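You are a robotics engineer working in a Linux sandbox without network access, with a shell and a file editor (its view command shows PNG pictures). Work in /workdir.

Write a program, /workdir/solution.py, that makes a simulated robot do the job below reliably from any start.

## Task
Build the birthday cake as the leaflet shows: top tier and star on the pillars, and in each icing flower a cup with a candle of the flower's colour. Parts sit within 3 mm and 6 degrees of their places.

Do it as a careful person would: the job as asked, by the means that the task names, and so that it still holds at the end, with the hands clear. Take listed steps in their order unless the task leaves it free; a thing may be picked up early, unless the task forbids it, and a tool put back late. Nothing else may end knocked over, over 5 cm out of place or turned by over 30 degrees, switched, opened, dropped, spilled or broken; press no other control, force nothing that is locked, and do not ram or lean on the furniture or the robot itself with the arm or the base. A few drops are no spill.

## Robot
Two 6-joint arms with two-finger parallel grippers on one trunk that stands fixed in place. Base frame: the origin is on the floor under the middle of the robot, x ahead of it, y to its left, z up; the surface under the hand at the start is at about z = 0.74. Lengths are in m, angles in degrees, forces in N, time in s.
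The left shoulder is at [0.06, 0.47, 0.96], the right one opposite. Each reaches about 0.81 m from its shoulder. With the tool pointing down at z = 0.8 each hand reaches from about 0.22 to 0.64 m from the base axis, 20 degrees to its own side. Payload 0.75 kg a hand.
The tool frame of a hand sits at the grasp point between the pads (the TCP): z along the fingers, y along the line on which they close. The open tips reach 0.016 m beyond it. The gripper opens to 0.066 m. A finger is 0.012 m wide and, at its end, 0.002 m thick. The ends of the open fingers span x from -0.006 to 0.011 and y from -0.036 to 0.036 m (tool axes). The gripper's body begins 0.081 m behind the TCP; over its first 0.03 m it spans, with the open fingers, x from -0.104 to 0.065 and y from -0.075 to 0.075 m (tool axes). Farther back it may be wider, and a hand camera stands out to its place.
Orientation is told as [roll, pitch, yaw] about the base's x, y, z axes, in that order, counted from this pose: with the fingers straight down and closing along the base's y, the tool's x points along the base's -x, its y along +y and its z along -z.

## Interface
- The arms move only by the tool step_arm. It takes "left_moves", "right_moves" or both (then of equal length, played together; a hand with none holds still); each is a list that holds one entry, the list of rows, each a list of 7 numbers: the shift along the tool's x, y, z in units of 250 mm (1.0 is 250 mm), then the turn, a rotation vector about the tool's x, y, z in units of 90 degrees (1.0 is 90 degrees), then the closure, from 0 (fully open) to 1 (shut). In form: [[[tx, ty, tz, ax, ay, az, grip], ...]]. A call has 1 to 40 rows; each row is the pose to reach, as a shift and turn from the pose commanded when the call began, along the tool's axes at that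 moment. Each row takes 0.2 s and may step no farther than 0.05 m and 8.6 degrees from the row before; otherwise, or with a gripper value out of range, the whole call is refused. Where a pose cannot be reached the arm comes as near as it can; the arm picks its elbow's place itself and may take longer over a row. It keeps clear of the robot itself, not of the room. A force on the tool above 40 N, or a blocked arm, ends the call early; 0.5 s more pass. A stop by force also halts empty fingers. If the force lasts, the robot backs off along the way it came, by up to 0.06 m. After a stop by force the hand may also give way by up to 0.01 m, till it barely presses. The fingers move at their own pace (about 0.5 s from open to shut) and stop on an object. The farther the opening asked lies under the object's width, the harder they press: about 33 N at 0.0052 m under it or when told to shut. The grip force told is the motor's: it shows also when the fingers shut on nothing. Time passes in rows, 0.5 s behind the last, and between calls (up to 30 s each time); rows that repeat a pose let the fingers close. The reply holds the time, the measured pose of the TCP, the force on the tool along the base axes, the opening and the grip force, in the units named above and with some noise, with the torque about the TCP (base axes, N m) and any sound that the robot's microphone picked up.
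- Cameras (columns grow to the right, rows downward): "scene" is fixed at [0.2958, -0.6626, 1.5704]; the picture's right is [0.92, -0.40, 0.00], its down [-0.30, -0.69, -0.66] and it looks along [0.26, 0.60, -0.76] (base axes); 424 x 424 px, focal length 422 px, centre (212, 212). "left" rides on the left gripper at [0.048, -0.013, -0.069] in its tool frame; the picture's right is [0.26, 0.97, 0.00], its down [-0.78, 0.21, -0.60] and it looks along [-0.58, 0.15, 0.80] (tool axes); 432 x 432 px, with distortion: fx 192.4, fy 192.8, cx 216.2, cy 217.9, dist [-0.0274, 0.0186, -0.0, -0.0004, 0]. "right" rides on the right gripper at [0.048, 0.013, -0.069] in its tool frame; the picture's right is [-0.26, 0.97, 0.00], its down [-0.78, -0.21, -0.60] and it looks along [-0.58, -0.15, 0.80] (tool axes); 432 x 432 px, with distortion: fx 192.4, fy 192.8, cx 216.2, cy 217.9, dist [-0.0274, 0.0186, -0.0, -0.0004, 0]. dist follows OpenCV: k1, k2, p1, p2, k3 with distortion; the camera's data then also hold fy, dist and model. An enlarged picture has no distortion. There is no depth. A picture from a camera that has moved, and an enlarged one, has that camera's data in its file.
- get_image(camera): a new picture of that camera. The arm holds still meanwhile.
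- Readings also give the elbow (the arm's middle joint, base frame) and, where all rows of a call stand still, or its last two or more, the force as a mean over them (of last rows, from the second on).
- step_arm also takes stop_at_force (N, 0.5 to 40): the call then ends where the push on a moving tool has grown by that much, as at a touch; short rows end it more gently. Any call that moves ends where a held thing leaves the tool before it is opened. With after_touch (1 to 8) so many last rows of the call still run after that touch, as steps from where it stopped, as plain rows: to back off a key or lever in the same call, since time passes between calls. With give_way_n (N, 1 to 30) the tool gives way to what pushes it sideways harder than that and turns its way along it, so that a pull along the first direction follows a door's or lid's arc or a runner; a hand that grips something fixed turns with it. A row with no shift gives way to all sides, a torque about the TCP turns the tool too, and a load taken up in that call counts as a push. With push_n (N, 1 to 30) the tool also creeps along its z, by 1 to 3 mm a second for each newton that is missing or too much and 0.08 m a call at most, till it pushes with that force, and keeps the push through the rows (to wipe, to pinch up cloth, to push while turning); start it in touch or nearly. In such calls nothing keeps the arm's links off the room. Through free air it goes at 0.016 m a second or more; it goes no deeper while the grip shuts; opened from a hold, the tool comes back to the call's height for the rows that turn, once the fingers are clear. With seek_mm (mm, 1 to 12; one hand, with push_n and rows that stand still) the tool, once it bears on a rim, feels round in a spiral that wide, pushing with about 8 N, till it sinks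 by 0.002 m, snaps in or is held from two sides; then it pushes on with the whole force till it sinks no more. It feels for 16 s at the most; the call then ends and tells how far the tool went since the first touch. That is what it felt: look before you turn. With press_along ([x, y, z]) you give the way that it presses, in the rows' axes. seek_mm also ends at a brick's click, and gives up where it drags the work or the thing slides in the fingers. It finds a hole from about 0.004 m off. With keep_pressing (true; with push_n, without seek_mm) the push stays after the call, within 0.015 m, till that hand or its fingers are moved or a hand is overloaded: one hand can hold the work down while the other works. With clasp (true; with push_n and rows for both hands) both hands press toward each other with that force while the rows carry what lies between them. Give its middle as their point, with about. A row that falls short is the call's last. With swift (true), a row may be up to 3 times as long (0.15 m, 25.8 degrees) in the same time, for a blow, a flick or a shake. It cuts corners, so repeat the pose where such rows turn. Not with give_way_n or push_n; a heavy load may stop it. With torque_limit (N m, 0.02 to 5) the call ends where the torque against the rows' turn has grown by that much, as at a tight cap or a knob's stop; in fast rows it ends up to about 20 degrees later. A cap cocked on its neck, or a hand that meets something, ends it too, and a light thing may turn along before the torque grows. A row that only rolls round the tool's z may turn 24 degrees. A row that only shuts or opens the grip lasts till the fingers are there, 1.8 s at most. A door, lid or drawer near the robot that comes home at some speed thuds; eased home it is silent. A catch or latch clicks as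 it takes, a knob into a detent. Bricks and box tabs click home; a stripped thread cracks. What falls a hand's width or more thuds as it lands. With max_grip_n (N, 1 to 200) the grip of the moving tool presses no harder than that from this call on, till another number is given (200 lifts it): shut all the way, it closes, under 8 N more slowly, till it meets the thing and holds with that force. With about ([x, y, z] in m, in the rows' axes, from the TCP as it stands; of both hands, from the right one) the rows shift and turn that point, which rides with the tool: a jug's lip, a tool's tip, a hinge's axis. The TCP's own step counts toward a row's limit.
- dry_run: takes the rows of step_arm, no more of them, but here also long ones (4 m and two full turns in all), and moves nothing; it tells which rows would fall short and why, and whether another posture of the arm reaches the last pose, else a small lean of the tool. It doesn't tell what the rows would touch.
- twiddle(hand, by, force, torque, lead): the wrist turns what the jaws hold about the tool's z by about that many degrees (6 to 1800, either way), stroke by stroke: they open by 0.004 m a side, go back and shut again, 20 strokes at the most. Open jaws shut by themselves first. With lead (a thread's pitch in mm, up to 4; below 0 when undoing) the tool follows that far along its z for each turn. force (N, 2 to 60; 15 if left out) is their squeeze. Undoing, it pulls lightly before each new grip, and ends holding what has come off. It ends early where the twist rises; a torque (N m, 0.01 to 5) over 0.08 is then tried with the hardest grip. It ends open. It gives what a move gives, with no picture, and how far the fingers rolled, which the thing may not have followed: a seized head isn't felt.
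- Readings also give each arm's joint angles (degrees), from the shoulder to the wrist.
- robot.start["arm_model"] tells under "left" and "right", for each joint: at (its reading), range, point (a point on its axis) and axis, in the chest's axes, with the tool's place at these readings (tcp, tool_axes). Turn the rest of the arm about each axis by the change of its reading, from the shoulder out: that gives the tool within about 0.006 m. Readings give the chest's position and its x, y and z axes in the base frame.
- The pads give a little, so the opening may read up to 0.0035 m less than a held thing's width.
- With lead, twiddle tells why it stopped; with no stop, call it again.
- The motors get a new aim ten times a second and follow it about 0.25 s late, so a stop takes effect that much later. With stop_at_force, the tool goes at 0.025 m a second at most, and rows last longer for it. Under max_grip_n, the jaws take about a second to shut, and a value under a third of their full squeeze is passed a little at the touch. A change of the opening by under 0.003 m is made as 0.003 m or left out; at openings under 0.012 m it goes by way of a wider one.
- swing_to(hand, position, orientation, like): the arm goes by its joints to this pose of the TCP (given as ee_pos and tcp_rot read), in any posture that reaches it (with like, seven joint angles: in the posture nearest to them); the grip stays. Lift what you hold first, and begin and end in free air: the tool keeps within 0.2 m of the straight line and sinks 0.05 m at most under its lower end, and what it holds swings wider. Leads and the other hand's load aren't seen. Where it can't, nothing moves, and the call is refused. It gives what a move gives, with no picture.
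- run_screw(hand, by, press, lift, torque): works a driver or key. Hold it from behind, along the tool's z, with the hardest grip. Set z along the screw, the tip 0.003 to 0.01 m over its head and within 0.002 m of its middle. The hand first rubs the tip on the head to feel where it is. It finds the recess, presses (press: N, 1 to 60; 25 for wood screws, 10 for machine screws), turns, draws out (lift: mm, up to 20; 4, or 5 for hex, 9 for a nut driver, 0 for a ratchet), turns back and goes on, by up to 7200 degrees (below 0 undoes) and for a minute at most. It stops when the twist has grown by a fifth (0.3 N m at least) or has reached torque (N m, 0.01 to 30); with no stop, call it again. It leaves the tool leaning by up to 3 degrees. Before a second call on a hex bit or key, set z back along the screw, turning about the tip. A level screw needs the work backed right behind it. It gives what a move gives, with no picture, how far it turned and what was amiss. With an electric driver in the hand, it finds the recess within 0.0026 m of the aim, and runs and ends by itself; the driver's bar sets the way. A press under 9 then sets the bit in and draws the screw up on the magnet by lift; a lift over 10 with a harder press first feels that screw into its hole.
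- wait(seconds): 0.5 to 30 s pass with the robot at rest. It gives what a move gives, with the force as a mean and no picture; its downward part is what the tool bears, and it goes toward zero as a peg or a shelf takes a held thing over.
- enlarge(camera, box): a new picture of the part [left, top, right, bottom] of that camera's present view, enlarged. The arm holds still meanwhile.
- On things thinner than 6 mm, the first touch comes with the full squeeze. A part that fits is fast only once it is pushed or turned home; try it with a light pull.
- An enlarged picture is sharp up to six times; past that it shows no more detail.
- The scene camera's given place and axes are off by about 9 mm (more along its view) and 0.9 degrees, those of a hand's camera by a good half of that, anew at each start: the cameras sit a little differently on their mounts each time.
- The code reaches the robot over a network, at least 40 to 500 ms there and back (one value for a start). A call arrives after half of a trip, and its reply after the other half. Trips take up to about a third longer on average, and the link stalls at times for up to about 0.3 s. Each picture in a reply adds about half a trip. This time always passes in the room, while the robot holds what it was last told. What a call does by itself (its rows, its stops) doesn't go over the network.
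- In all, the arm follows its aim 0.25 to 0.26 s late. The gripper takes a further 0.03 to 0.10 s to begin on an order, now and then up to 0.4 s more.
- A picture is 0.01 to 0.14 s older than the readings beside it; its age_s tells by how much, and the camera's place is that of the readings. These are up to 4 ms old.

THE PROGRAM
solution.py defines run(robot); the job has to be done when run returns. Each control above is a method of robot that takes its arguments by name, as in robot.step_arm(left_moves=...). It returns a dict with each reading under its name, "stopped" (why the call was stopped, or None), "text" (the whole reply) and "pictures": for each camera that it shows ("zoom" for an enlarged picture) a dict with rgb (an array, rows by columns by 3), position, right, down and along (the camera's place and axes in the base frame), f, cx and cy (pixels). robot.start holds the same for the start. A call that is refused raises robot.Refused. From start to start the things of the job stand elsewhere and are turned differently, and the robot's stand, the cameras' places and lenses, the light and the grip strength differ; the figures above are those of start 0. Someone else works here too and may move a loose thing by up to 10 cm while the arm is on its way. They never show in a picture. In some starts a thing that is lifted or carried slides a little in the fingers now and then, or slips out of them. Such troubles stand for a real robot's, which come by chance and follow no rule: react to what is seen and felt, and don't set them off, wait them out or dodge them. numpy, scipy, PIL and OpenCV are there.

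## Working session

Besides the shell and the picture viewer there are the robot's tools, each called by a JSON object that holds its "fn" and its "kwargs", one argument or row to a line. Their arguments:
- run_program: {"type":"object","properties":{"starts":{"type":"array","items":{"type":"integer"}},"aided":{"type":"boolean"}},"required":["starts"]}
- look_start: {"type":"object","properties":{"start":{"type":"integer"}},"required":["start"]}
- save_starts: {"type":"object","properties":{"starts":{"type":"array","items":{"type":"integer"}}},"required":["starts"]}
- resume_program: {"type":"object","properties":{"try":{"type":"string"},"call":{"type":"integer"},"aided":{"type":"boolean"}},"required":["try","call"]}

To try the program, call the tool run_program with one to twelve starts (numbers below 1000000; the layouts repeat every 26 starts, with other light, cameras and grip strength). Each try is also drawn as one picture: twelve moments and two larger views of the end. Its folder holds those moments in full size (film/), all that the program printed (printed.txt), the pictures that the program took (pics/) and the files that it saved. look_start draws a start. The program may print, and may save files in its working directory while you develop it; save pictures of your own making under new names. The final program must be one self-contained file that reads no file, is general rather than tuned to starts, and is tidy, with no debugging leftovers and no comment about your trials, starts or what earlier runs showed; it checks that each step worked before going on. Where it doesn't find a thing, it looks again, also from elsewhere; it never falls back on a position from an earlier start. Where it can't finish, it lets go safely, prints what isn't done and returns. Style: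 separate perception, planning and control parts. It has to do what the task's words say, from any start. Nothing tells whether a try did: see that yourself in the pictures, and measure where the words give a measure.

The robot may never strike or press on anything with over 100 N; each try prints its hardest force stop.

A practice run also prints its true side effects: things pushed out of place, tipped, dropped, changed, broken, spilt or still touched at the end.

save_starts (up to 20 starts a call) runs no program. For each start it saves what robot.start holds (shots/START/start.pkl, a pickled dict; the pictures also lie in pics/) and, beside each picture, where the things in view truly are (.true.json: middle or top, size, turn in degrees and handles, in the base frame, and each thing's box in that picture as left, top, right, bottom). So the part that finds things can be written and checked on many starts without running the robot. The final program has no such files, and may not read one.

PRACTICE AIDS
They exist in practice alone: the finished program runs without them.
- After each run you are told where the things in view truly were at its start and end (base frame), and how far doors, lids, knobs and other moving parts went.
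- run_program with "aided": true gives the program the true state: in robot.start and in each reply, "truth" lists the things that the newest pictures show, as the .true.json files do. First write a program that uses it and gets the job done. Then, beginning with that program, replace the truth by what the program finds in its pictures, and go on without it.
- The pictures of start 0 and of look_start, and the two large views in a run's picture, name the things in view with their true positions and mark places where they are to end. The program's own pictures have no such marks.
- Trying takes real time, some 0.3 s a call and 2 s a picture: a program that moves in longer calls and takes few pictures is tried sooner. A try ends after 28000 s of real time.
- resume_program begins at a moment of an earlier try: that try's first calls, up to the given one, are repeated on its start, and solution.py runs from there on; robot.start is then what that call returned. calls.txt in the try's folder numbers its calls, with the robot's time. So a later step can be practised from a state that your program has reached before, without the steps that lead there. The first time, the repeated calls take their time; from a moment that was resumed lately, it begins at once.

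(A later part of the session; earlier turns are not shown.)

```bash
cd /workdir; ls runs | tail -15; cat dev/sb.sh; cat dev/lg.sh; cat dev/shim.py | head -120
```

```text
040_start87
040_start96
041_start56
045_start104
045_start111
045_start112
045_start113
045_start116
045_start126
045_start20
045_start2013
045_start2019
045_start2046
045_start2057
045_start72
#!/bin/bash
# setbacks of a run batch, grouped
for d in /workdir/runs/$1_start${2:-*}; do echo "== ${d##*start}: $(grep -a SETBACK $d/full.txt | sed 's/.*[^0-9]\([0-9]*\) SETBACK/\1/; s/ SETBACK//; s/\(.\{70\}\).*/\1/' | awk '{n=$1; $1=""; if($0==p){c++} else {if(p!="")printf "%s%s%s;", f,p,(c>1?" x"c:""); p=$0;f=n;c=1}} END{printf "%s%s%s", f,p,(c>1?" x"c:"")}')"; done
#!/bin/bash
# lg.sh RUN START FIRST LAST [d]  : log lines between two calls; with d also the feed steps
python3 - "$@" <<'P'
import sys,re
run,start,a,b=sys.argv[1],sys.argv[2],int(sys.argv[3]),int(sys.argv[4])
for l in open(f'/workdir/runs/{int(run):03d}_start{start}/full.txt'):
    if l.startswith(('Setback','   !')): continue
    s=re.sub(r'(d: [^;]*; [0-9.e-]* |c: [^;]*; )','',l) if len(sys.argv)<6 else l
    m=re.search(r'(\d+) [a-zA-Z]',re.sub(r'^(@\d+ |[a-z]: [^;]*; ([0-9.e-]* (?=\d+ |[a-z]:))?|f: \[[^]]*\] )*','',l))
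    if m and a<=int(m[1])<=b: print(re.sub(r'-0\.0\b','0',s).replace('0.0 ','0 ').replace('0.0;','0;')[:420].rstrip())
P


# ---- dev shim
import pickle,time,traceback,io,sys
np.set_printoptions(precision=3,suppress=True,linewidth=200)
class Rec:
    def __init__(s,robot): s.r=robot; s.start=robot.start; s.Refused=robot.Refused; s.log=[]; s.n=0; s.truth=list(robot.start.get('truth',[])); s.t=0; s.real=0; s.marks=[]
    def __getattr__(s,name):
        def f(**k):
            t=time.time()
            try: r=getattr(s.r,name)(**k)
            except s.Refused as e: s.log.append(dict(name=name,args=k,refused=str(e))); raise
            s.real+=time.time()-t; s.t=r.get('t',s.t)
            if r.get('pictures'): s.n+=1
            if r.get('truth'): s.truth=r['truth']
            small={**r,'pictures':{c:{**p,'rgb':s.n} for c,p in r.get('pictures',{}).items()}}
            if r.get('stopped') or 'sound' in r.get('text','') or 'hear' in r.get('text',''): print('   !',len(s.log)+1,name,r.get('stopped'),[l for l in r['text'].split('\n') if 'left_' not in l and 'right_' not in l and 'chest' not in l][1:])
            s.log.append(dict(name=name,args=k,reply=small,dt=time.time()-t)); return r
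        return f
_NAMED={id(v):k for k,v in list(globals().items()) if isinstance(v,Shape)}; _NAMED.update({id(v):'KINDS:'+k for k,v in KINDS.items()})
class _P(pickle.Pickler):
    def persistent_id(s,o):
        if id(o) in _NAMED: return _NAMED[id(o)]
        if isinstance(o,np.ndarray) and o.shape==(432,432,3): return 'BLANK'
        if isinstance(o,type) and globals().get(o.__name__) is o: return o.__name__
        if type(o).__name__ in('Rec','Replay'): return 'REC'
class _U(pickle.Unpickler):
    def persistent_load(s,k): return np.zeros((432,432,3),np.uint8) if k=='BLANK' else KINDS[k[6:]] if k.startswith('KINDS:') else globals().get(k,STAND)
Place.given_up=False; Part.snags=0; Job.pusher=None; Job.passes=0; Arm.balance=None; View.balance=np.ones(3); World.table_edge=None; World.backdrop=[]; Pilot.zones=[]
def dumps(o): b=io.BytesIO(); _P(b).dump(o); return b.getvalue()
def loads(b): return _U(io.BytesIO(b)).load()
REC=None
def mark(tag,o=None): REC.marks.append((len(REC.log),tag,dumps(o)))
def dev(main):
    def run(robot):
        global REC
        REC=Rec(robot); t=time.time(); c=time.process_time(); out=sys.stdout; sys.stdout=buf=io.StringIO()
        try: main(REC)
        except Exception: print(traceback.format_exc()[-1500:])
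        sys.stdout=out; open('full.txt','w').write(buf.getvalue()); print(''.join(l for l in buf.getvalue().splitlines(True) if l.startswith(('#','   !','Traceback')) or 'Error' in l)[-200:])
        print(f'calls {len(REC.log)} pics {REC.n} sim {REC.t:.0f} real {time.time()-t:.0f} in calls {REC.real:.0f}')
        pickle.dump(dict(start={**robot.start,'pictures':{c:{**p,'rgb':0} for c,p in robot.start.get('pictures',{}).items()}},log=REC.log,marks=REC.marks),open('rec.pkl','wb'))
    return run
def resumed(robot,d,tag,index=0):
    r=pickle.load(open(f'/workdir/runs/{d}/rec.pkl','rb')); job=loads([m for m in r['marks'] if m[1]==tag][index][2]); job.rig.robot=robot
    setjob(job); return job,r
def alltruth(r):
    out=[]
    for l in [r['start']]+[l.get('reply',{}) for l in r['log']]:
        for t in l.get('truth',[]) or []:
            if not any(o['name']==t['name'] and np.linalg.norm(np.subtract(o['centre'],t['centre']))<.004 for o in out): out.append(t)
    return out
def truthframe(job,T):
    c=[t for t in T if 'iced' in t['name']][0]; P=job.world.cake.pose; yaw=yaw_of(P)+wrap(c['yaw']*DEG-yaw_of(P),np.pi)
    return P@inverse(planar(*c['centre'][:2],CAKE_TOP,yaw))
def slim(v):
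    import copy
    w=copy.copy(v); w.rgb=w.smooth=None; return w
def LOG(tag,*a,extra=()):
    if REC is None: return
    out=[]
    for x in a:
        if isinstance(x,View): mark('view',(tag,slim(x),[Thing(t.name,t.shape,t.pose) for t in JOB.world.things()+list(extra)+[r.load for r in JOB.rig.arms if r.load]]))
        elif isinstance(x,Guess): out.append(f'[{x.score:.2f}/{x.seen:.0f}]')
        elif isinstance(x,np.ndarray) and x.shape==(6,) and not tag.startswith('down'): out.append(' '.join(f'{v:.1f}' for v in x[:3]/MM)+' / '+' '.join(f'{v:.1f}' for v in x[3:]/DEG)+';')
        elif isinstance(x,np.ndarray): out.append(' '.join(f'{v:.1f}' for v in x.ravel())+';')
        elif isinstance(x,float): out.append(f'{x:.4g}' if abs(x)<.1 else f'{x:.2f}')
        else: out.append(str(x))
    if tag.startswith('  '): print(tag.strip()[0]+':',*out,end=' ')
    elif out: print(len(REC.log),tag,*out)
def setjob(j):
    global JOB; JOB=j
_picture=Rig.picture
def _pic(self,*a,**k):
    v=_picture(self,*a,**k); v.n=REC.n; return v
Rig.picture=_pic
def CHECKPOINT(tag):
    if REC is not None: mark(tag,JOB); print(f'@{len(REC.log)}',end=' ')
```

```bash
cd /workdir; for d in runs/045_*; do echo == $d; grep -E "shove|PUSH|could not be pushed" $d/full.txt 2>/dev/null | awk '/PUSH/{printf "\n%s | ", $0; next} {printf "%s; ", $0}' | sed 's/  */ /g' | cut -c1-330 | grep "could not" ; done 2>&1 | head -60
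```

```text
== runs/045_start104
@703 703 PUSH right -52.0 30.0 0.0; | d: 1.6 0.9 7.3; 0 d: 0.9 -0.3 0.9; 0 d: -0.3 -0.5 -0.2; 0 s: 1.0 1.8 4.3; 2.48 2.78 Setback: the cake could not be pushed.; 716 SETBACK the cake could not be pushed; 
@721 721 PUSH right -52.0 30.0 0.0; | d: 0.6 0.1 7.5; 0 d: 1.1 0.6 4.4; 0 d: 0.2 0.2 1.4; 0 d: 0.1 -0.1 0.3; 0 s: -0.0 -0.1 3.4; 1.67 3.83 s: 1.3 2.3 4.1; 7.65 2.06 Setback: the cake could not be pushed.; 736 SETBACK the cake could not be pushed; 
@741 741 PUSH right -52.0 30.0 0.0; | d: 1.5 0.9 8.8; 0 d: 0.5 0.7 3.1; 0 d: -0.7 -0.2 0.2; 0 s: 0.2 0.4 4.2; 1.62 3.89 Setback: the cake could not be pushed.; 754 SETBACK the cake could not be pushed; 
== runs/045_start111
@681 681 PUSH right -25.7 30.6 0.0; | d: -1.4 -0.6 4.2; 0 d: 2.4 2.3 6.7; 5.25 Setback: the cake could not be pushed.; 690 SETBACK the cake could not be pushed; 
== runs/045_start112
@666 666 PUSH right -38.6 46.0 0.0; | d: -1.9 -0.0 6.9; 0 d: -1.7 -0.5 2.9; 0 d: -0.2 -0.3 0.8; 0 d: 1.1 -0.3 -0.2; 0 s: 0.9 0.7 1.8; 0.74 5.04 s: 2.7 2.3 4.7; 6.90 3.03 Setback: the cake could not be pushed.; 682 SETBACK the cake could not be pushed; 
@714 714 PUSH right -34.6 20.0 0.0; | d: 1.3 1.0 7.9; 0 d: 1.4 1.8 4.9; 0.05901 d: 0.9 0.1 2.5; 0 d: 0.9 -0.1 0.9; 0 d: 0.7 -0.2 0.1; 0 s: 0.8 1.4 4.2; 3.11 1.96 Setback: the cake could not be pushed.; 729 SETBACK the cake could not be pushed; 
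@759 759 PUSH left -23.0 -19.3 0.0; | d: -0.1 -0.4 6.9; 0 d: -1.5 0.2 1.3; 0 d: -0.5 -0.6 -0.0; 0 s: 0.2 -0.2 3.4; 0.84 4.90 s: 1.9 -2.2 5.9; 7.18 2.67 Setback: the cake could not be pushed.; 773 SETBACK the cake could not be pushed; 
@778 778 PUSH left -23.0 -19.3 0.0; | d: 1.2 -0.8 6.9; 0 d: 1.9 -1.2 5.6; 1.81 d: 0.6 -0.5 2.7; 0.82 d: -1.0 0.7 -2.2; 0 s: 0.2 -0.3 1.6; -1.32 7.72 s: 1.4 -1.6 5.1; 7.13 2.74 Setback: the cake could not be pushed.; 793 SETBACK the cake could not be pushed; 
== runs/045_start113
@602 602 PUSH right -15.0 26.0 0.0; | d: -0.9 0.9 8.4; 0 d: -1.1 0.9 3.9; 0 d: -0.2 0.8 1.1; 0 d: 0.6 0.1 0.7; 0.54 d: 0.6 -0.7 -2.7; 0 s: 1.5 0.9 4.3; 3.98 0.82 Setback: the cake could not be pushed.; 618 SETBACK the cake could not be pushed; 
@880 880 PUSH right -38.3 32.1 0.0; | d: -0.0 -0.3 4.9; 0 d: 2.7 0.5 3.7; 0.89 d: 2.0 0.2 0.7; 0 d: -0.2 -0.6 -2.7; 0 s: 0.8 1.0 4.8; 3.43 1.54 Setback: the cake could not be pushed.; 894 SETBACK the cake could not be pushed; 
== runs/045_start116
@789 789 PUSH left -46.0 -38.6 0.0; | d: 1.2 -0.2 7.3; 0 d: 0.2 1.7 -0.2; 0 s: 1.1 -1.3 4.8; 3.16 1.89 Setback: the cake could not be pushed.; 801 SETBACK the cake could not be pushed; 
== runs/045_start126
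== runs/045_start20
== runs/045_start2013
== runs/045_start2019
== runs/045_start2046
== runs/045_start2057
== runs/045_start72
@1460 1460 PUSH left 90.0 0.0 0.0; | d: -0.1 -1.1 6.5; 0 d: 0.4 -0.1 2.5; 0 d: 0.8 -2.5 1.6; 0.85 d: -0.4 -1.9 0.2; 0.69 s: 0.0 -3.4 3.8; 2.74 2.43 s: 0.0 -5.6 4.2; 8.16 1.40 Setback: the cake could not be pushed.; 1477 SETBACK the cake could not be pushed; 
```

```bash
cd /workdir; for d in runs/045_* runs/040_*; do echo == $d; grep -aE "shove|PUSH|could not be pushed| s: " $d/full.txt 2>/dev/null | awk '/PUSH/{printf "\n%s | ", $0; next} {printf "%s; ", $0}' | sed 's/  */ /g; s/d: [^;]*; [0-9.e-]* //g' | cut -c1-300 | grep -v "could not" ; done 2>&1 | grep -v '^$' | head -70; cat dev/t56.py
```

```text
== runs/045_start104
@647 647 PUSH right -38.6 46.0 0.0; | s: -1.1 -0.9 -0.1; -0.43 6.56 s: 1.7 1.5 2.9; 12.91 0 s: 1.5 1.2 -0.6; 22.33 0 s: 0.8 0.7 -1.6; 24.77 2.82 s: 0.5 0.4 -2.4; 35.35 0 s: 0.4 0.4 -2.8; 43.98 0 s: 0.3 0.3 -3.1; 47.12 1.92 s: -0.1 -0.1 -2.9; 54.01 0 s: -0.1 -0.1 -3.1; 58.48 0.18 674 cake [0.93/259] 
@674 674 PUSH left -25.0 -43.3 0.0; | s: 1.8 -1.0 -0.3; -1.37 7.79 s: 0.0 -0.0 -1.2; 6.53 3.51 s: 0.4 -0.2 -1.5; 14.35 0 s: 1.1 -0.6 -1.8; 18.99 0 s: 1.7 -1.0 -2.7; 22.30 1.70 s: -0.4 0.2 -2.3; 32.52 0 s: 0.2 -0.1 -2.4; 40.19 0 s: 1.4 -0.8 -2.7; 40.61 5.46 s: 1.1 -0.6 -2.5; 40.74 11.29 s: 0.5 -0.3 -
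@759 759 PUSH right -46.0 38.6 0.0; | s: -2.0 -2.4 -2.1; -0.21 6.28 s: 1.6 1.9 0.2; 13.95 0 s: 1.1 1.4 -1.6; 26.90 0 s: 1.0 1.1 -2.5; 39.24 0 s: 0.4 0.4 -3.2; 51.36 0 s: 0.6 0.7 -3.1; 64.21 0 785 cake [0.95/234] 1.8 2.2 0.1 / -0.0 0.0 -0.3;; 
@836 836 PUSH left -15.3 -12.9 0.0; | s: 0.2 -0.3 0.3; -0.23 6.30 s: 2.1 -2.6 3.4; 10.67 0 s: 1.9 -2.3 4.5; 16.34 0 857 cake [0.93/236] 0.8 1.0 -0.1 / 0.0 0.0 -0.3;; 
@857 857 PUSH left -8.7 -5.0 0.0; | s: -0.5 0.8 1.2; -0.29 6.38 s: 1.0 -1.8 -0.1; 12.64 0 876 cake [0.94/220] -1.5 -2.2 0.2 / 0.0 0.0 -1.0;; 
@1405 1405 PUSH right 84.6 -30.8 0.0; | s: 0.2 0.6 0.0; 0.50 5.35 s: 0.9 2.3 -0.1; 11.55 0 s: 0.8 2.3 0.7; 22.14 0 s: 0.4 1.1 0.5; 28.22 0 s: 0.7 1.9 1.3; 37.37 0 s: 0.4 1.1 -3.7; 39.56 3.15 s: 0.2 0.5 -0.7; 51.84 0 s: -0.3 -0.8 -1.3; 61.95 0 s: 0.5 1.5 -0.5; 72.65 0 s: 0.5 1.5 -0.5; 82.34 0 s: 0.5 
@1435 1435 PUSH right 50.0 0.0 0.0; | s: 0.0 2.1 -0.5; 1.45 4.12 s: 0.0 -2.7 -0.3; 10.83 0 s: 0.0 -0.8 -2.3; 19.08 0 s: 0.0 -1.3 -3.1; 26.98 0 s: 0.0 -1.3 -3.1; 32.59 0 s: 0.0 -0.5 -3.6; 39.78 0 s: 0.0 0.1 -3.7; 42.49 2.48 s: 0.0 -1.7 -3.3; 50.78 0 1460 cake [0.94/130] -1.8 2.8 -0.1 / 0.0 0.0 5.3;; 
== runs/045_start111
@630 630 PUSH right -25.0 43.3 0.0; | s: 1.8 1.1 0.6; -0.40 6.51 s: -1.0 -0.6 0.3; 14.06 0 s: 0.1 0.0 -5.4; 18.36 0.41 s: 0.1 0.0 -5.3; 31.72 0 s: -0.4 -0.2 -3.4; 45.55 0 s: -0.8 -0.5 -2.4; 54.38 0 656 cake [0.92/228] -0.7 2.7 0.4 / -0.0 0.0 -1.2;; 
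@656 656 PUSH left -6.9 -39.4 0.0; | s: 1.6 -0.3 -0.4; 0.05274 5.93 s: 0.3 -0.1 -0.0; 7.66 2.05 s: -1.1 0.2 -1.3; 16.06 0 s: 0.3 -0.1 -2.8; 23.90 0 s: 1.8 -0.3 -5.0; 26.91 2.09 s: -0.7 0.1 -2.4; 35.86 0 s: 0.4 -0.1 -1.8; 39.97 0 681 cake [0.92/199] -0.1 -0.4 -0.2 / 0.0 0.0 0.8;; 
@694 694 PUSH right -32.1 38.3 0.0; | s: -0.4 -0.3 -0.4; -0.30 6.39 s: 1.4 1.2 2.6; 9.06 0.23 s: 2.6 2.2 3.7; 15.35 0 s: 2.7 2.2 3.8; 19.50 0.61 s: 2.9 2.5 2.4; 20.94 4.74 s: 0.8 0.7 -2.9; 25.39 4.95 s: 0.1 0.0 -2.8; 31.40 3.14 s: -0.6 -0.5 -2.8; 35.26 4.12 s: -0.6 -0.5 -2.8; 35.88 9.32 s: -0.5 -0.4
@724 724 PUSH right -23.0 19.3 0.0; | s: 0.9 1.1 3.5; 2.79 2.38 s: 0.5 0.6 1.2; 4.93 5.60 s: 0.4 0.5 -2.0; 8.67 6.73 s: 0.7 0.9 -1.8; 21.52 0 s: 0.8 0.9 -0.6; 28.22 0 746 cake [0.94/254] 1.1 -1.6 0.1 / 0.0 0.0 1.1;; 
@746 746 PUSH left -32.1 -38.3 0.0; | s: 0.6 -0.5 1.5; 0.52 5.32 s: 1.7 -1.4 1.3; 11.70 0 s: -0.6 0.5 -3.0; 24.37 0 s: -1.2 1.0 -4.2; 35.51 0 s: -1.1 0.9 -4.8; 42.39 0 s: -0.7 0.6 -4.2; 48.92 0 770 cake [0.91/234] -2.5 -3.1 0.1 / 0.0 0.0 1.1;; 
@837 837 PUSH right -30.6 25.7 0.0; | s: -1.5 -1.8 -2.1; -0.13 6.17 s: -0.1 -0.2 -1.5; 14.45 0 s: 0.0 0.0 -3.2; 24.53 0 s: 0.1 0.2 -3.2; 34.84 0 s: 0.4 0.4 -3.2; 43.66 0 862 cake [0.91/211] 0.1 2.2 0.0 / -0.0 0.0 -0.7;; 
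@1403 1403 PUSH right 88.6 -15.6 0.0; | s: 0.3 1.7 0.9; 0.97 4.74 s: 0.3 1.6 -1.1; 9.43 0 s: 0.1 0.6 -1.2; 16.15 0 s: 0.2 1.4 -1.8; 21.33 0 s: 0.5 3.0 -1.7; 26.16 0 s: 0.3 1.6 -3.0; 30.89 0 s: -0.6 -3.5 -3.3; 40.68 0 s: -0.2 -1.4 -4.6; 47.95 0 s: -0.2 -1.2 -4.7; 55.34 0 s: -0.1 -0.6 -3.6; 59.91 0.06
@1435 1435 PUSH right 59.1 -10.4 0.0; | s: 0.5 3.0 -1.6; 1.67 3.82 s: -0.1 -0.5 0.7; 11.99 0 s: 0.3 1.7 0.4; 20.57 0 s: 0.5 2.8 -0.8; 28.88 0 s: 0.5 3.0 -0.1; 33.08 0.54 s: -0.3 -1.5 -1.4; 44.73 0 s: -0.4 -2.2 -2.1; 54.95 0 s: -0.2 -1.2 -3.8; 63.44 0 1460 cake [0.82/106] -2.0 -5.2 0.2 / 0.0 0.0 -1.1
== runs/045_start112
@686 686 PUSH right -38.6 46.0 0.0; | s: -0.9 -0.8 -1.4; -0.31 6.40 s: 1.6 1.4 -0.3; 11.87 0 s: 1.3 1.1 0.2; 21.32 0 s: 1.0 0.8 0.7; 26.39 0 s: 0.9 0.8 -0.8; 30.22 1.02 s: 0.8 0.6 -2.2; 34.44 1.52 s: -0.0 -0.0 -3.6; 45.10 0 s: 0.4 0.4 -3.4; 55.47 0 s: 0.8 0.7 -2.5; 63.99 0 714 cake [0.92/205] -1.1 0
@733 733 PUSH right -34.6 20.0 0.0; | s: 0.6 1.1 1.9; -1.25 7.63 s: 0.7 1.2 0.7; 6.79 3.17 s: 0.9 1.5 -2.6; 12.48 1.78 s: 0.7 1.3 -2.1; 19.29 0 s: -0.2 -0.3 -2.4; 23.72 0.24 s: 0.3 0.5 -3.1; 30.99 0 s: -0.5 -0.8 -2.9; 33.45 2.80 s: 0.2 0.4 -3.5; 43.27 0 759 cake [0.91/205] -3.7 -1.2 0.1 / -0.0 0.0 -
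@798 798 PUSH left -23.0 -19.3 0.0; | s: 0.4 -0.5 1.0; -1.42 7.84 s: 0.3 -0.3 -1.0; 12.21 0 s: -0.5 0.5 -2.8; 22.59 0 s: 0.7 -0.8 -2.6; 35.91 0 819 cake [0.92/229] -1.3 -2.1 -0.0 / -0.0 0.0 -1.6;; 
@1352 1352 PUSH right 84.6 -30.8 0.0; | s: 0.1 0.2 -1.2; -0.58 6.75 s: -0.0 -0.1 0.2; 10.59 0 s: 0.4 1.1 -1.5; 16.40 0 s: -0.4 -1.1 -3.3; 26.95 0 s: -0.2 -0.6 -4.1; 31.85 0 s: 0.1 0.2 -2.7; 43.82 0 s: 0.6 1.7 -0.6; 53.35 0 s: 1.1 2.9 -2.6; 56.77 1.56 s: -0.1 -0.4 -3.1; 67.72 0 s: -0.6 -1.5 -2.3; 77.
@1385 1385 PUSH right 30.0 0.0 0.0; | s: 0.0 1.6 -0.7; 3.96 0.85 s: 0.0 1.9 -0.5; 11.39 0 s: 0.0 2.8 -1.5; 17.81 0 s: 0.0 0.3 -2.0; 23.43 0 s: 0.0 -1.1 -3.3; 31.01 0 1409 cake [0.89/109] -1.5 -2.5 -0.1 / 0.0 0.0 -1.4;; 
== runs/045_start113
@623 623 PUSH right -15.0 26.0 0.0; | s: 2.1 1.2 3.4; 2.83 2.32 s: 1.7 1.0 1.2; 6.17 3.98 s: -0.1 -0.1 -3.1; 10.20 4.74 s: 0.4 0.2 -3.2; 12.24 8.09 s: -0.5 -0.3 -2.4; 16.22 8.91 s: 1.4 0.8 -1.2; 20.50 9.35 s: 1.0 0.6 -2.0; 23.60 11.32 s: 0.3 0.2 -2.9; 23.32 17.68 s: 0.5 0.3 -2.5; 34.77 8.80 649 cake
@649 649 PUSH left -17.1 -47.0 0.0; | s: 1.5 -0.5 -0.2; -0.47 6.61 s: 0.2 -0.1 0.8; 9.36 0 s: -0.5 0.2 -2.5; 19.89 0 s: -0.9 0.3 -4.2; 31.27 0 s: -1.7 0.6 -4.3; 43.96 0 s: -2.0 0.7 -3.6; 55.24 0 673 cake [0.97/205] -3.0 -0.8 -0.5 / 0.0 0.0 4.1;; 
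@743 743 PUSH right -25.0 43.3 0.0; | s: -1.0 -0.6 -1.5; -0.21 6.28 s: 0.8 0.4 2.0; 12.43 0 s: 1.2 0.7 -1.6; 23.78 0 s: -0.6 -0.3 -2.1; 32.84 0 s: -0.7 -0.4 -2.3; 38.30 0 s: 1.8 1.0 -0.8; 44.02 0 s: -0.4 -0.2 -3.9; 53.56 0 768 cake [0.95/225] 0.4 0.8 -0.2 / -0.0 0.0 -1.4;; 
@854 854 PUSH left -15.0 -26.0 0.0; | s: 2.6 -1.5 2.3; 0.64 5.16 s: -0.4 0.2 1.4; 13.35 0 s: 0.3 -0.2 -3.1; 19.22 0 s: 0.8 -0.5 -1.4; 27.15 0 s: 0.1 -0.1 -4.2; 28.27 1.40 880 cake [0.92/182] -0.5 -1.8 -0.5 / 0.0 0.0 -0.5;; 
@899 899 PUSH right -38.3 32.1 0.0; | s: -0.8 -0.9 2.8; -0.07547 6.10 s: 4.6 5.5 5.8; 15.87 0 918 cake [0.94/226] 10.3 -9.0 -0.2 / -0.0 0.0 0.3;; 
@918 918 PUSH right -38.3 32.1 0.0; | s: -0.4 -0.5 2.6; 0.27 5.64 s: 1.5 1.8 1.4; 9.24 0 s: 0.8 0.9 -0.5; 14.69 0 s: 0.3 0.3 -2.8; 22.97 0 s: -0.3 -0.4 -1.2; 27.17 0.55 s: 0.1 0.1 -3.5; 36.35 0 s: 0.8 0.9 -2.1; 41.19 0 s: 0.0 0.0 -2.9; 47.98 0 s: 0.2 0.2 -2.5; 49.33 0.27 943 cake [0.91/204] -0.1 1.1
@943 943 PUSH left -12.9 -15.3 0.0; | s: -0.8 0.7 -2.2; 0.03169 5.96 s: 0.6 -0.5 1.5; 13.20 0 s: -0.3 0.3 -2.7; 24.51 0 966 cake [0.86/192] -1.7 -1.6 -0.3 / -0.0 0.0 0.5;; 
@966 966 PUSH right 5.0 8.7 0.0; | s: 0.8 -0.5 -1.9; 3.70 1.19 s: -0.5 0.3 -2.3; 11.88 0 986 cake [0.93/205] 0.2 1.7 0.3 / 0.0 0.0 -0.5;; 
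@1537 1537 PUSH left 88.6 -15.6 0.0; | s: -0.8 -4.4 -0.5; 2.72 2.46 s: -0.4 -2.5 -0.9; 10.51 0 s: -0.2 -1.2 -1.5; 18.63 0 s: -0.1 -0.4 -1.7; 25.18 0 s: 0.2 1.1 -2.2; 32.50 0 s: -0.1 -0.6 -3.1; 36.90 0.28 s: 0.0 0.2 -3.4; 43.67 0 s: 0.3 1.7 -3.3; 50.94 0 s: 0.5 2.6 -3.8; 59.37 0 s: 0.4 2.4 -3.5; 65.5
@1572 1572 PUSH right 39.4 -6.9 0.0; | s: -0.0 -0.2 -0.5; 3.17 1.88 s: 0.1 0.5 -0.4; 10.91 0 s: 0.4 2.1 -1.4; 13.82 2.21 s: 0.2 0.9 -2.3; 20.16 0 s: -0.1 -0.5 -2.9; 27.55 0 s: -0.1 -0.6 -3.9; 34.60 0 s: 0.0 0.2 -4.2; 36.50 2.93 s: -0.2 -1.1 -2.9; 40.50 1.23 1600 cake [0.88/107] -1.9 0.7 0.1 / -0.0 0
== runs/045_start116
@731 731 PUSH left -30.0 -52.0 0.0; | s: 2.8 -1.6 0.7; -0.35 6.46 s: -0.3 0.1 -2.9; 4.19 6.56 s: -0.8 0.5 -3.1; 5.76 10.51 s: 0.6 -0.4 -2.3; 11.49 9.07 s: 1.0 -0.6 -1.7; 16.33 8.77 s: 0.6 -0.3 -2.3; 24.63 3.99 s: 0.5 -0.3 -3.1; 24.96 9.55 s: -0.4 0.2 -2.9; 26.52 13.52 s: -0.6 0.3 -3.2; 36.27 6.85 s:
@762 762 PUSH right -38.6 46.0 0.0; | s: -2.5 -2.1 -1.7; 0.09654 5.87 s: 2.2 1.9 0.9; 9.30 0 s: -0.5 -0.4 -2.1; 19.85 0 s: 0.4 0.3 -2.7; 27.48 0 s: 0.2 0.2 -2.3; 32.28 0 s: -0.6 -0.5 -2.9; 40.03 0 s: -0.7 -0.6 -3.4; 42.71 2.51 s: 1.0 0.9 -1.2; 51.67 0 s: -0.1 -0.1 -4.2; 59.35 0 789 cake [0.93/249] -
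@806 806 PUSH left -46.0 -38.6 0.0; | s: -1.1 1.4 -1.9; 0.82 4.94 s: 2.1 -2.5 2.2; 9.20 0.04052 s: 1.9 -2.3 3.9; 12.92 1.20 s: 1.3 -1.6 1.2; 16.49 2.57 s: 0.5 -0.6 -2.3; 20.93 2.80 s: 0.4 -0.5 -2.4; 30.20 0 s: 1.0 -1.1 -2.5; 39.27 0 s: 0.9 -1.1 -1.5; 45.73 0 s: 0.6 -0.7 -1.1; 54.42 0 s: 0.0 -0.0 -1.
@912 912 PUSH right -30.6 25.7 0.0; | s: -0.7 -0.8 1.0; 0.55 5.28 s: 1.3 1.5 0.7; 5.75 4.53 s: 0.8 0.9 -1.0; 10.93 3.79 s: 1.1 1.3 0.0; 16.41 2.67 s: 1.0 1.1 -0.5; 27.76 0 s: 0.3 0.4 -1.1; 38.11 0 937 cake [0.94/217] 0.4 2.6 -0.1 / -0.0 -0.0 0.6;; 
@1474 1474 PUSH right 88.6 15.6 0.0; | s: -0.3 2.0 0.2; 2.81 2.34 s: 0.1 -0.3 0.0; 11.62 0 s: -0.4 2.1 -1.5; 18.44 0 s: -0.4 2.1 -2.8; 23.31 0 s: -0.0 0.1 -3.0; 28.36 0 s: 0.3 -1.6 -3.7; 32.71 0.34 s: 0.5 -3.1 -3.8; 42.07 0 s: 0.6 -3.5 -4.4; 50.67 0 s: 0.8 -4.3 -4.2; 58.72 0 s: 0.7 -4.0 -3.6; 67.49 
@1506 1506 PUSH left 50.0 0.0 0.0; | s: 0.0 -3.6 -0.3; 3.10 1.97 s: 0.0 -2.5 0.5; 7.88 1.75 s: 0.0 -0.9 -0.7; 15.59 0 s: 0.0 0.4 -1.9; 24.14 0 s: 0.0 0.0 -3.2; 34.55 0 s: 0.0 2.7 -1.5; 44.87 0 s: 0.0 2.9 -3.0; 51.69 0 1532 cake [0.87/110] -1.0 0.6 0.1 / 0.0 -0.0 -1.7;; 
== runs/045_start126
@606 606 PUSH left -38.6 -46.0 0.0; | s: 0.0 -0.0 -1.9; -0.30 6.40 s: -0.3 0.2 -0.2; 10.41 0 s: 0.6 -0.5 0.3; 15.56 0 s: 1.1 -0.9 0.3; 23.86 0 s: 1.3 -1.1 0.0; 27.15 1.72 s: 0.4 -0.4 -1.0; 33.62 0 s: 0.8 -0.7 -1.5; 39.91 0 s: -0.2 0.2 -1.0; 49.35 0 s: -0.3 0.3 -2.6; 50.74 4.20 s: -0.0 0.0 -2.7; 53.3
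@639 639 PUSH right -46.0 38.6 0.0; | s: -0.4 -0.5 0.2; -0.28 6.36 s: 0.4 0.4 -1.2; 8.57 0.86 s: 0.8 0.9 -2.7; 19.86 0 s: 0.7 0.8 -1.2; 30.73 0 s: 1.2 1.4 -0.3; 41.97 0 s: 0.8 1.0 -0.1; 50.65 0 s: 1.5 1.8 -0.9; 55.63 0 s: 0.3 0.3 -1.9; 59.85 0 664 cake [0.93/238] 0.1 1.9 0.0 / -0.0 0.0 0.5;; 
@784 784 PUSH left -25.7 -30.6 0.0; | s: 1.7 -1.4 0.1; 1.51 4.04 s: 0.4 -0.3 1.8; 6.95 2.97 s: 3.3 -2.8 1.8; 12.33 1.97 s: -0.1 0.0 -3.5; 21.55 0 s: -1.6 1.3 -4.0; 25.88 0.37 s: -0.4 0.4 -2.6; 35.02 0 s: -0.5 0.4 -5.6; 35.65 4.16 s: -2.1 1.8 -4.4; 44.41 0 811 cake [0.91/235] 1.0 0.6 0.2 / -0.0 0.0 2
@1377 1377 PUSH right 84.6 30.8 0.0; | s: -0.5 1.4 -1.1; 2.73 2.45 s: -0.3 0.7 -0.7; 10.86 0 s: -0.3 0.7 -2.8; 18.32 0 s: 0.1 -0.3 -3.7; 24.45 0 s: 0.2 -0.5 -3.6; 30.44 0 s: -0.0 0.0 -3.4; 36.25 0 s: 0.1 -0.3 -3.0; 41.83 0 s: 0.1 -0.2 -2.9; 47.28 0 s: 0.2 -0.7 -3.0; 53.03 0 s: 0.1 -0.2 -2.4; 58.77 0
== runs/045_start20
@619 619 PUSH right -46.0 38.6 0.0; | s: 0.1 0.2 3.0; 1.82 3.64 s: 0.7 0.8 0.7; 7.61 2.11 s: 1.3 1.6 -0.7; 11.55 2.99 s: 1.2 1.4 -0.2; 17.34 1.46 s: 0.4 0.5 -0.3; 21.62 1.90 s: 0.6 0.7 -0.8; 27.65 0.04851 s: 0.8 0.9 -1.7; 31.62 0.89 s: 0.5 0.6 -1.7; 37.29 0 s: 0.4 0.5 -1.5; 48.48 0 s: 0.7 0.8 -1.2; 
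@649 649 PUSH left -46.0 -38.6 0.0; | s: -0.8 0.9 -1.6; 0.29 5.62 s: 0.5 -0.6 -1.2; 10.71 0 s: 1.6 -1.9 -0.7; 20.63 0 s: 1.6 -1.9 0.1; 28.95 0 s: 1.7 -2.0 0.1; 37.94 0 s: 1.6 -1.9 -0.1; 42.76 0 s: 1.2 -1.5 -0.1; 48.20 0 s: 0.8 -1.0 -0.4; 58.87 0 676 cake [0.92/250] -0.7 -0.2 0.1 / 0.0 0.0 -1.6;; 
@740 740 PUSH left -17.3 -10.0 0.0; | s: 0.1 -0.1 2.4; 1.43 4.15 s: 0.3 -0.6 -1.5; 8.36 1.13 s: 1.2 -2.0 -1.6; 16.28 0 s: 0.8 -1.3 -1.1; 19.69 0 764 cake [0.87/192] 0.0 0.7 0.1 / 0.0 -0.0 -0.0;; 
@764 764 PUSH right -6.4 7.7 0.0; | s: -1.2 -1.0 -3.7; 2.40 2.87 s: 2.4 2.0 0.8; 10.25 0 783 cake [0.90/213] 1.2 1.0 -0.1 / 0.0 0.0 1.2;; 
@1383 1383 PUSH right 90.0 0.0 0.0; | s: 0.0 0.8 -0.3; 2.26 3.06 s: 0.0 2.9 -0.3; 8.71 0.68 s: 0.0 2.2 -0.7; 14.54 0 s: 0.0 0.7 -1.8; 23.61 0 s: 0.0 0.2 -3.2; 27.58 0.84 s: 0.0 0.3 -3.9; 31.39 1.89 s: 0.0 -2.6 -3.7; 41.93 0 s: 0.0 -2.3 -4.1; 50.40 0 s: 0.0 -1.1 -4.1; 57.82 0 s: 0.0 -1.0 -4.0; 66.04 
== runs/045_start2013
== runs/045_start2019
@705 705 PUSH right -23.0 19.3 0.0; | s: -0.8 -0.9 3.6; 1.85 3.60 s: 1.7 2.0 3.9; 4.17 6.58 s: 0.9 1.1 -2.8; 11.26 3.37 s: 0.9 1.0 -1.9; 13.92 5.90 s: 0.9 1.0 -1.5; 22.79 0.37 s: 1.0 1.1 -1.2; 24.47 4.19 s: 0.4 0.5 -2.1; 33.28 0 731 cake [0.91/187] 1.3 -0.4 0.3 / 0.0 -0.0 1.9;; 
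@731 731 PUSH right -7.7 6.4 0.0; | s: -0.8 -0.9 1.2; 0.08765 5.89 s: 2.9 3.5 1.9; 10.10 0 750 cake [0.92/203] -1.6 1.7 0.0 / -0.0 0.0 1.1;; 
@1701 1701 PUSH left 30.6 -25.7 0.0; | s: -0.1 -0.1 -0.1; 4.38 0.31 s: -0.2 -0.2 -0.4; 11.76 0 s: -0.3 -0.4 -2.0; 17.63 0 s: -0.3 -0.4 -3.2; 22.72 0 s: -0.0 -0.0 -3.2; 28.21 0 s: 0.1 0.1 -3.7; 35.35 0 s: 0.3 0.3 -3.5; 41.00 0 1727 cake [0.67/191] -0.7 0.7 0.2 / 0.0 0.0 1.2;; 
== runs/045_start2046
@700 700 PUSH right -34.6 20.0 0.0; | s: -1.1 -1.9 -0.7; 1.44 4.13 s: 1.0 1.7 2.0; 9.01 0.28 s: 1.3 2.2 1.5; 13.26 0.76 s: 1.0 1.8 0.9; 22.70 0 s: 0.7 1.1 -0.4; 32.16 0 s: 0.1 0.2 -2.1; 38.39 0 725 cake [0.94/226] -1.8 -1.4 0.0 / -0.0 0.0 0.1;; 
@725 725 PUSH left -8.7 -5.0 0.0; | s: -0.3 0.5 2.3; -0.33 6.43 s: 1.0 -1.7 0.8; 9.81 0 744 cake [0.89/239] -1.4 -0.3 0.1 / -0.0 0.0 0.5;; 
@1308 1308 PUSH right 37.6 -13.7 0.0; | s: 0.3 0.8 2.3; 1.75 3.72 s: 0.8 2.1 1.1; 5.41 4.97 s: 0.7 1.8 -1.0; 11.05 3.64 s: 0.0 0.1 -3.5; 16.31 2.79 s: -0.3 -1.0 -3.5; 27.40 0 s: -0.8 -2.1 -3.5; 39.30 0 1333 cake [0.90/114] -1.5 0.0 -0.0 / 0.0 0.0 2.6;; 
== runs/045_start2057
@715 715 PUSH left -26.0 -15.0 0.0; | s: -1.7 2.9 -1.3; 1.47 4.09 s: 1.3 -2.3 2.6; 11.22 0 s: 0.7 -1.3 1.1; 17.45 0 s: -0.1 0.2 -1.3; 26.02 0 s: -0.0 0.1 -2.1; 28.86 0.28 741 cake [0.91/219] 3.9 2.0 0.2 / 0.0 0.0 -1.1;; 
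@741 741 PUSH left -8.7 -5.0 0.0; | s: 0.3 -0.6 4.0; 0.14 5.82 s: 0.3 -0.5 -3.7; 13.13 0 762 cake [0.93/220] -1.7 -1.1 0.2 / -0.0 0.0 0.4;; 
@1342 1342 PUSH right 26.0 15.0 0.0; | s: -0.3 0.6 -0.6; 3.55 1.39 s: -0.3 0.5 -0.5; 11.55 0 s: -0.3 0.5 -2.0; 18.47 0 s: 0.3 -0.6 -2.7; 24.10 0 s: 0.0 -0.0 -3.9; 28.48 0.20 1369 cake [0.91/107] 0.3 -1.3 0.0 / -0.0 0.0 -0.8;; 
== runs/045_start72
@650 650 PUSH right -46.0 38.6 0.0; | s: 0.7 0.8 3.4; 2.88 2.26 s: 0.7 0.9 1.2; 7.26 2.56 s: 0.6 0.7 -2.1; 8.91 6.42 s: 0.7 0.8 -2.2; 19.22 0 s: 0.6 0.7 -1.8; 22.97 1.13 s: 1.0 1.1 -2.0; 32.55 0 s: 0.6 0.7 -1.8; 40.72 0 s: 0.6 0.7 -2.1; 48.18 0 s: 0.1 0.2 -1.8; 51.60 1.55 s: 0.2 0.3 -2.4; 61.57 0 67
@679 679 PUSH left -46.0 -38.6 0.0; | s: -0.9 1.0 -0.3; 0.02245 5.97 s: 2.3 -2.8 1.9; 11.29 0 s: 1.6 -2.0 1.3; 22.54 0 s: 1.6 -1.9 -1.1; 33.52 0 s: 1.0 -1.2 -1.9; 42.98 0 s: -0.2 0.2 -5.1; 54.57 0 s: 0.5 -0.6 -4.2; 64.59 0 705 cake [0.93/248] -0.3 -2.3 -0.1 / -0.0 0.0 1.0;; 
@763 763 PUSH right -17.3 10.0 0.0; | s: -1.6 -2.8 -3.3; 0.19 5.75 s: 2.0 3.5 2.9; 10.48 0 s: 0.3 0.4 -2.2; 17.21 0 s: -0.7 -1.3 -4.2; 24.63 0 785 cake [0.92/197] -0.9 1.3 0.2 / -0.0 0.0 -0.2;; 
@1481 1481 PUSH left 90.0 0.0 0.0; | s: 0.0 -1.3 -0.5; 1.83 3.62 s: 0.0 0.7 -0.8; 12.15 0 s: 0.0 -0.1 -2.4; 21.86 0 s: 0.0 1.9 -3.6; 30.55 0 s: 0.0 2.6 -3.6; 38.90 0 s: 0.0 2.4 -3.5; 49.10 0 s: 0.0 1.2 -3.4; 57.31 0 s: 0.0 0.9 -2.9; 64.81 0 s: 0.0 0.8 -3.1; 71.78 0 s: 0.0 0.5 -3.1; 77.80 0 s: 0.0 -0
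from lib import *
# t56.py run start first last hand name
run,start,a,b,h,name=sys.argv[1:7]
r=rec(rdir(int(run),start))
for i in range(int(a),int(b)+1):
    l=r['log'][i-1]; p=l.get('reply',{})
    if 'left_ee_pos' in p:
        C=[(np.round(t['centre'],4).tolist(),t['tilt'],t['yaw']) for t in p.get('truth',[]) or [] if name in t['name']]
        C=sorted(C,key=lambda c:length(np.subtract(c[0],p[h+'_ee_pos'])))[:1]
        M=l['args'].get(h+'_moves',[[[0]*7]])[0]
        print(i,l['name'][:4],len(M),p[h+'_ee_pos'],p[h+'_tcp_rot'],np.delete(p[h+'_joint angles'],2).tolist(),p[h+'_opening'],p[h+'_force'],*C,(p['stopped'] or '')[:60])
    else: print(i,l['name'],l['args'].get('camera'))
```

```bash
cd /workdir; for d in runs/045_*; do echo == $d $(grep -aoE "[0-9]+ cake \[[^;]*;" $d/full.txt | awk '{printf "%s:%s(%s,%s) ", $1,$NF,$4,$5}'); done; dev/lg.sh 45 111 681 726 d | cut -c1-700; sed -n 1,140p src/b_models.py
```

```text
== runs/045_start104 674:1.3;(2.4,3.5) 703:1.7;(-3.9,2.3) 721:0.0;(0.3,-0.2) 741:-0.4;(1.2,-1.1) 759:-0.0;(0.0,-0.1) 785:-0.3;(1.8,2.2) 857:-0.3;(0.8,1.0) 876:-1.0;(-1.5,-2.2) 1435:-1.5;(1.4,-6.0) 1460:5.3;(-1.8,2.8)
== runs/045_start111 656:-1.2;(-0.7,2.7) 681:0.8;(-0.1,-0.4) 694:0.0;(-0.5,-0.4) 724:-13.4;(-5.8,-7.5) 746:1.1;(1.1,-1.6) 770:1.1;(-2.5,-3.1) 862:-0.7;(0.1,2.2) 1435:-2.5;(-2.2,-2.8) 1460:-1.1;(-2.0,-5.2)
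== runs/045_start112 686:0.8;(1.1,-1.9) 714:1.0;(-1.1,0.7) 733:-0.0;(1.0,-0.4) 759:-2.6;(-3.7,-1.2) 778:-0.6;(2.3,1.1) 798:-0.9;(1.0,0.5) 819:-1.6;(-1.3,-2.1) 1385:-1.0;(-6.3,-10.4) 1409:-1.4;(-1.5,-2.5)
== runs/045_start113 623:0.1;(0.6,-0.4) 649:2.4;(1.0,-0.7) 673:4.1;(-3.0,-0.8) 768:-1.4;(0.4,0.8) 880:-0.5;(-0.5,-1.8) 899:-0.1;(2.0,-0.3) 918:0.3;(10.3,-9.0) 943:1.1;(-0.1,1.1) 966:0.5;(-1.7,-1.6) 986:-0.5;(0.2,1.7) 1572:-5.5;(-1.8,-0.5) 1600:1.5;(-1.9,0.7)
== runs/045_start116 762:-2.6;(0.6,-1.3) 789:-2.4;(-2.2,3.1) 806:-0.0;(0.9,0.3) 835:-2.3;(1.6,1.9) 937:0.6;(0.4,2.6) 1506:4.7;(-4.0,1.2) 1532:-1.7;(-1.0,0.6)
== runs/045_start126 639:-1.2;(-0.9,0.4) 664:0.5;(0.1,1.9) 811:2.2;(1.0,0.6) 1412:-2.3;(0.4,-7.8)
== runs/045_start20 649:0.4;(-3.1,-0.9) 676:-1.6;(-0.7,-0.2) 764:-0.0;(0.0,0.7) 783:1.2;(1.2,1.0) 1417:-4.8;(-2.5,-6.2)
== runs/045_start2013
== runs/045_start2019 731:1.9;(1.3,-0.4) 750:1.1;(-1.6,1.7) 1727:1.2;(-0.7,0.7) 1736:1.1;(-0.6,1.2) 1738:-0.0;(-0.1,-0.2)
== runs/045_start2046 725:0.1;(-1.8,-1.4) 744:0.5;(-1.4,-0.3) 1333:2.6;(-1.5,0.0)
== runs/045_start2057 741:-1.1;(3.9,2.0) 762:0.4;(-1.7,-1.1) 1369:-0.8;(0.3,-1.3)
== runs/045_start72 679:0.3;(-0.7,-3.3) 705:1.0;(-0.3,-2.3) 785:-0.2;(-0.9,1.3) 1481:1.3;(-2.4,-0.2) 1512:-2.4;(0.9,5.0)
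@681 681 PUSH right -25.7 30.6 0;
690 SETBACK the cake could not be pushed
694 cake [0.89/246] -0.5 -0.4 -0.1 / 0 0 0;
@694 694 PUSH right -32.1 38.3 0;
@724 724 PUSH right -23.0 19.3 0;


# ======================================================================================
# Models of the things (dimensions are written in millimetres)
# ======================================================================================

TABLE_Z, BOARD_TOP, CAKE_TOP = 0.74, 0.76, 0.822
FOIL_RADIUS, FOIL_TOP = 0.105, 0.752
FLOWER_COLOURS = ("pink", "blue", "yellow") * 2
FLOWERS = apply(turn(Z, np.arange(6) * 60 * DEG), 66 * MM * X)
PILLAR_HOLES = np.array([[26, 26, 0], [-26, 26, 0], [-26, -26, 0], [26, -26, 0]]) * MM


class Section:
    """Signed distance to a plane polygon, from a table."""

    def __init__(self, polygon):
        self.cell = max(0.1 * MM, np.ptp(polygon, axis=0).max() / 700)
        self.low, self.high = polygon.min(0) - 15 * MM, polygon.max(0) + 15 * MM
        mask = np.zeros(((self.high - self.low) / self.cell).astype(int)[::-1] + 2, np.uint8)
        cv2.fillPoly(mask, [np.rint((polygon - self.low) / self.cell).astype(np.int32)], 1)
        outside, inside = (cv2.distanceTransform(m, cv2.DIST_L2, 5) for m in (1 - mask, mask))
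        self.table = (outside - np.maximum(inside - 1, 0)) * self.cell

    def __call__(self, a, b):
        a_in, b_in = np.clip(a, self.low[0], self.high[0]), np.clip(b, self.low[1], self.high[1])
        cells = [((v - low) / self.cell + 0.5).astype(int) for v, low in zip((a_in, b_in), self.low)]
        return self.table[cells[1], cells[0]] + np.hypot(a - a_in, b - b_in)


def sampled(curve, spacing):
    """Evenly spaced points of a polyline, with its direction at each."""
    run = np.r_[0, np.cumsum(length(np.diff(curve, axis=0)))]
    count = max(1, int(round(run[-1] / spacing)))
    at = (np.arange(count) + 0.5) * run[-1] / count
    piece = np.searchsorted(run, at) - 1
    along = unit(curve[piece + 1] - curve[piece])
    return curve[piece] + along * (at - run[piece])[:, None], along


def circle(radius, centre=(0.0, 0.0, 0.0)):
    return apply(turn(Z, np.linspace(0, 2 * np.pi, 73)), radius * X) + centre


def rosette(lobes, distance, radius, phase=0.0):
    """Closed outline of a ring of overlapping discs."""
    angle = np.linspace(0, 2 * np.pi, lobes * 12 + 1)
    off = wrap(angle, 2 * np.pi / lobes)
    reach = distance * np.cos(off) + np.sqrt(radius ** 2 - (distance * np.sin(off)) ** 2)
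    return apply(turn(Z, angle + phase), X) * reach[:, None]


class Lathe:
    """A solid of revolution about z. Profile rows: radius, height, and 1 where an edge shows."""

    def __init__(self, profile):
        self.profile = np.array(profile, float)[:, :2] * MM
        self.curves = [circle(r, z * Z) for (r, z), row in zip(self.profile, profile) if row[2]]
        self.section = Section(np.vstack([self.profile, self.profile[::-1] * [-1, 1]]))
        self.corners = np.vstack([circle(r, z * Z)[::3] for r, z in self.profile])

    def distance(self, points):
        return self.section(np.hypot(points[..., 0], points[..., 1]), points[..., 2])

    def outlines(self, eye):
        """The lines along which the curved faces turn away from an eye."""
        lines = []
        for (r0, z0), (r1, z1) in zip(self.profile, self.profile[1:]):
            if z1 - z0 > 1.5 * MM:
                cosine = (r0 + (r1 - r0) * (eye[2] - z0) / (z1 - z0)) / (length(eye[:2]) + 1e-9)
                if abs(cosine) < 0.9:
                    for angle in bearing(eye) + np.arccos(cosine) * np.array([-1, 1]):
                        out = np.array([np.cos(angle), np.sin(angle), 0])
                        lines.append(np.array([r0 * out + z0 * Z, r1 * out + z1 * Z]))
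        return lines


class Prism:
    """A polygon in the xy plane of a frame, drawn out along its z from low to high."""

    def __init__(self, polygon, low, high, frame=np.eye(4)):
        polygon, self.low, self.high = np.array(polygon, float) * MM, low * MM, high * MM
        self.section, self.inward = Section(polygon), inverse(frame)
        ring = np.c_[np.vstack([polygon, polygon[:1]]), np.zeros(len(polygon) + 1)]
        faces = [apply(frame, ring + z * Z) for z in (self.low, self.high)]
        self.curves = faces + ([np.array(p) for p in zip(*faces)][1:] if len(polygon) < 12 else [])
        self.corners = np.vstack(faces)

    def distance(self, points):
        p = apply(self.inward, points)
        across = self.section(p[..., 0], p[..., 1])
        along = np.maximum(self.low - p[..., 2], p[..., 2] - self.high)
        return (np.hypot(np.maximum(across, 0), np.maximum(along, 0))
                + np.minimum(np.maximum(across, along), 0))

    def outlines(self, eye):
        return []


class Shape:
    """Solids that make up a thing, and the curves that show on it as edges in a picture."""

    def __init__(self, solids, spacing, marks=(), marks_only=False):
        self.solids, self.spacing, self.marks_only = solids, spacing * MM, marks_only
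        curves = list(marks) + [c for s in solids for c in s.curves if not marks_only]
        self.fixed_edges = [sampled(c, self.spacing) for c in curves]
        self.corners = np.vstack([s.corners for s in solids])
        self.centre = (self.corners.min(0) + self.corners.max(0)) / 2
        self.radius = length(self.corners - self.centre).max()

    def distance(self, points):
        return np.min([s.distance(points) for s in self.solids], axis=0)

    def core(self):
        """Balls that fill the shape along its z axis: their centres and radii."""
        low, high = self.corners[:, 2].min(), self.corners[:, 2].max()
        centres = np.outer(np.linspace(low, high, int((high - low) / 0.008) + 2), Z)
        return centres, np.maximum(-self.distance(centres), 0)

    def edges(self, eye):
        """Points on the edges and their directions, for an eye given in the shape's frame."""
        lines = [] if self.marks_only else [l for s in self.solids for l in s.outlines(eye)]
        edges = self.fixed_edges + [sampled(l, self.spacing / 1.5) for l in lines]
        return np.vstack([e[0] for e in edges]), np.vstack([e[1] for e in edges])


UPRIGHT = turn(X, np.pi / 2)    # a prism's polygon in the xz plane

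# A part's origin is the point of its axis that comes to lie on the surface that bears it.
CAKE = Shape(
    [Lathe([(0, -82, 0), (105, -82, 0), (105, -70, 0), (92, -70, 0), (92, -35, 0), (87, -33, 0),
            (87, 4, 0), (81, 4, 0), (79, 0, 0), (0, 0, 0)])], 2.0,
    [rosette(6, 7.4 * MM, 5.5 * MM) + f for f in FLOWERS] + [circle(2.3 * MM, f) for f in FLOWERS]
    + [circle(4.2 * MM, h) for h in PILLAR_HOLES], marks_only=True)
ICING = Shape([Lathe([(0, -82, 0), (96, -82, 0), (96, -33, 0), (91, -31, 0), (91, 6, 0), (0, 6, 0)])], 2.0)
PILLAR = Shape([Lathe([
    (0, -36, 0), (1.5, -36, 0), (3.8, -30, 0), (3.8, 0, 0), (10, 0, 1), (10, 3, 1), (7, 6, 1), (7, 44, 0),
    (9, 47, 0), (9, 50, 1), (3.5, 50, 1), (3.5, 54, 0), (2, 57, 1), (0, 57, 0)])], 1.5)
CUP = Shape([Lathe([
```

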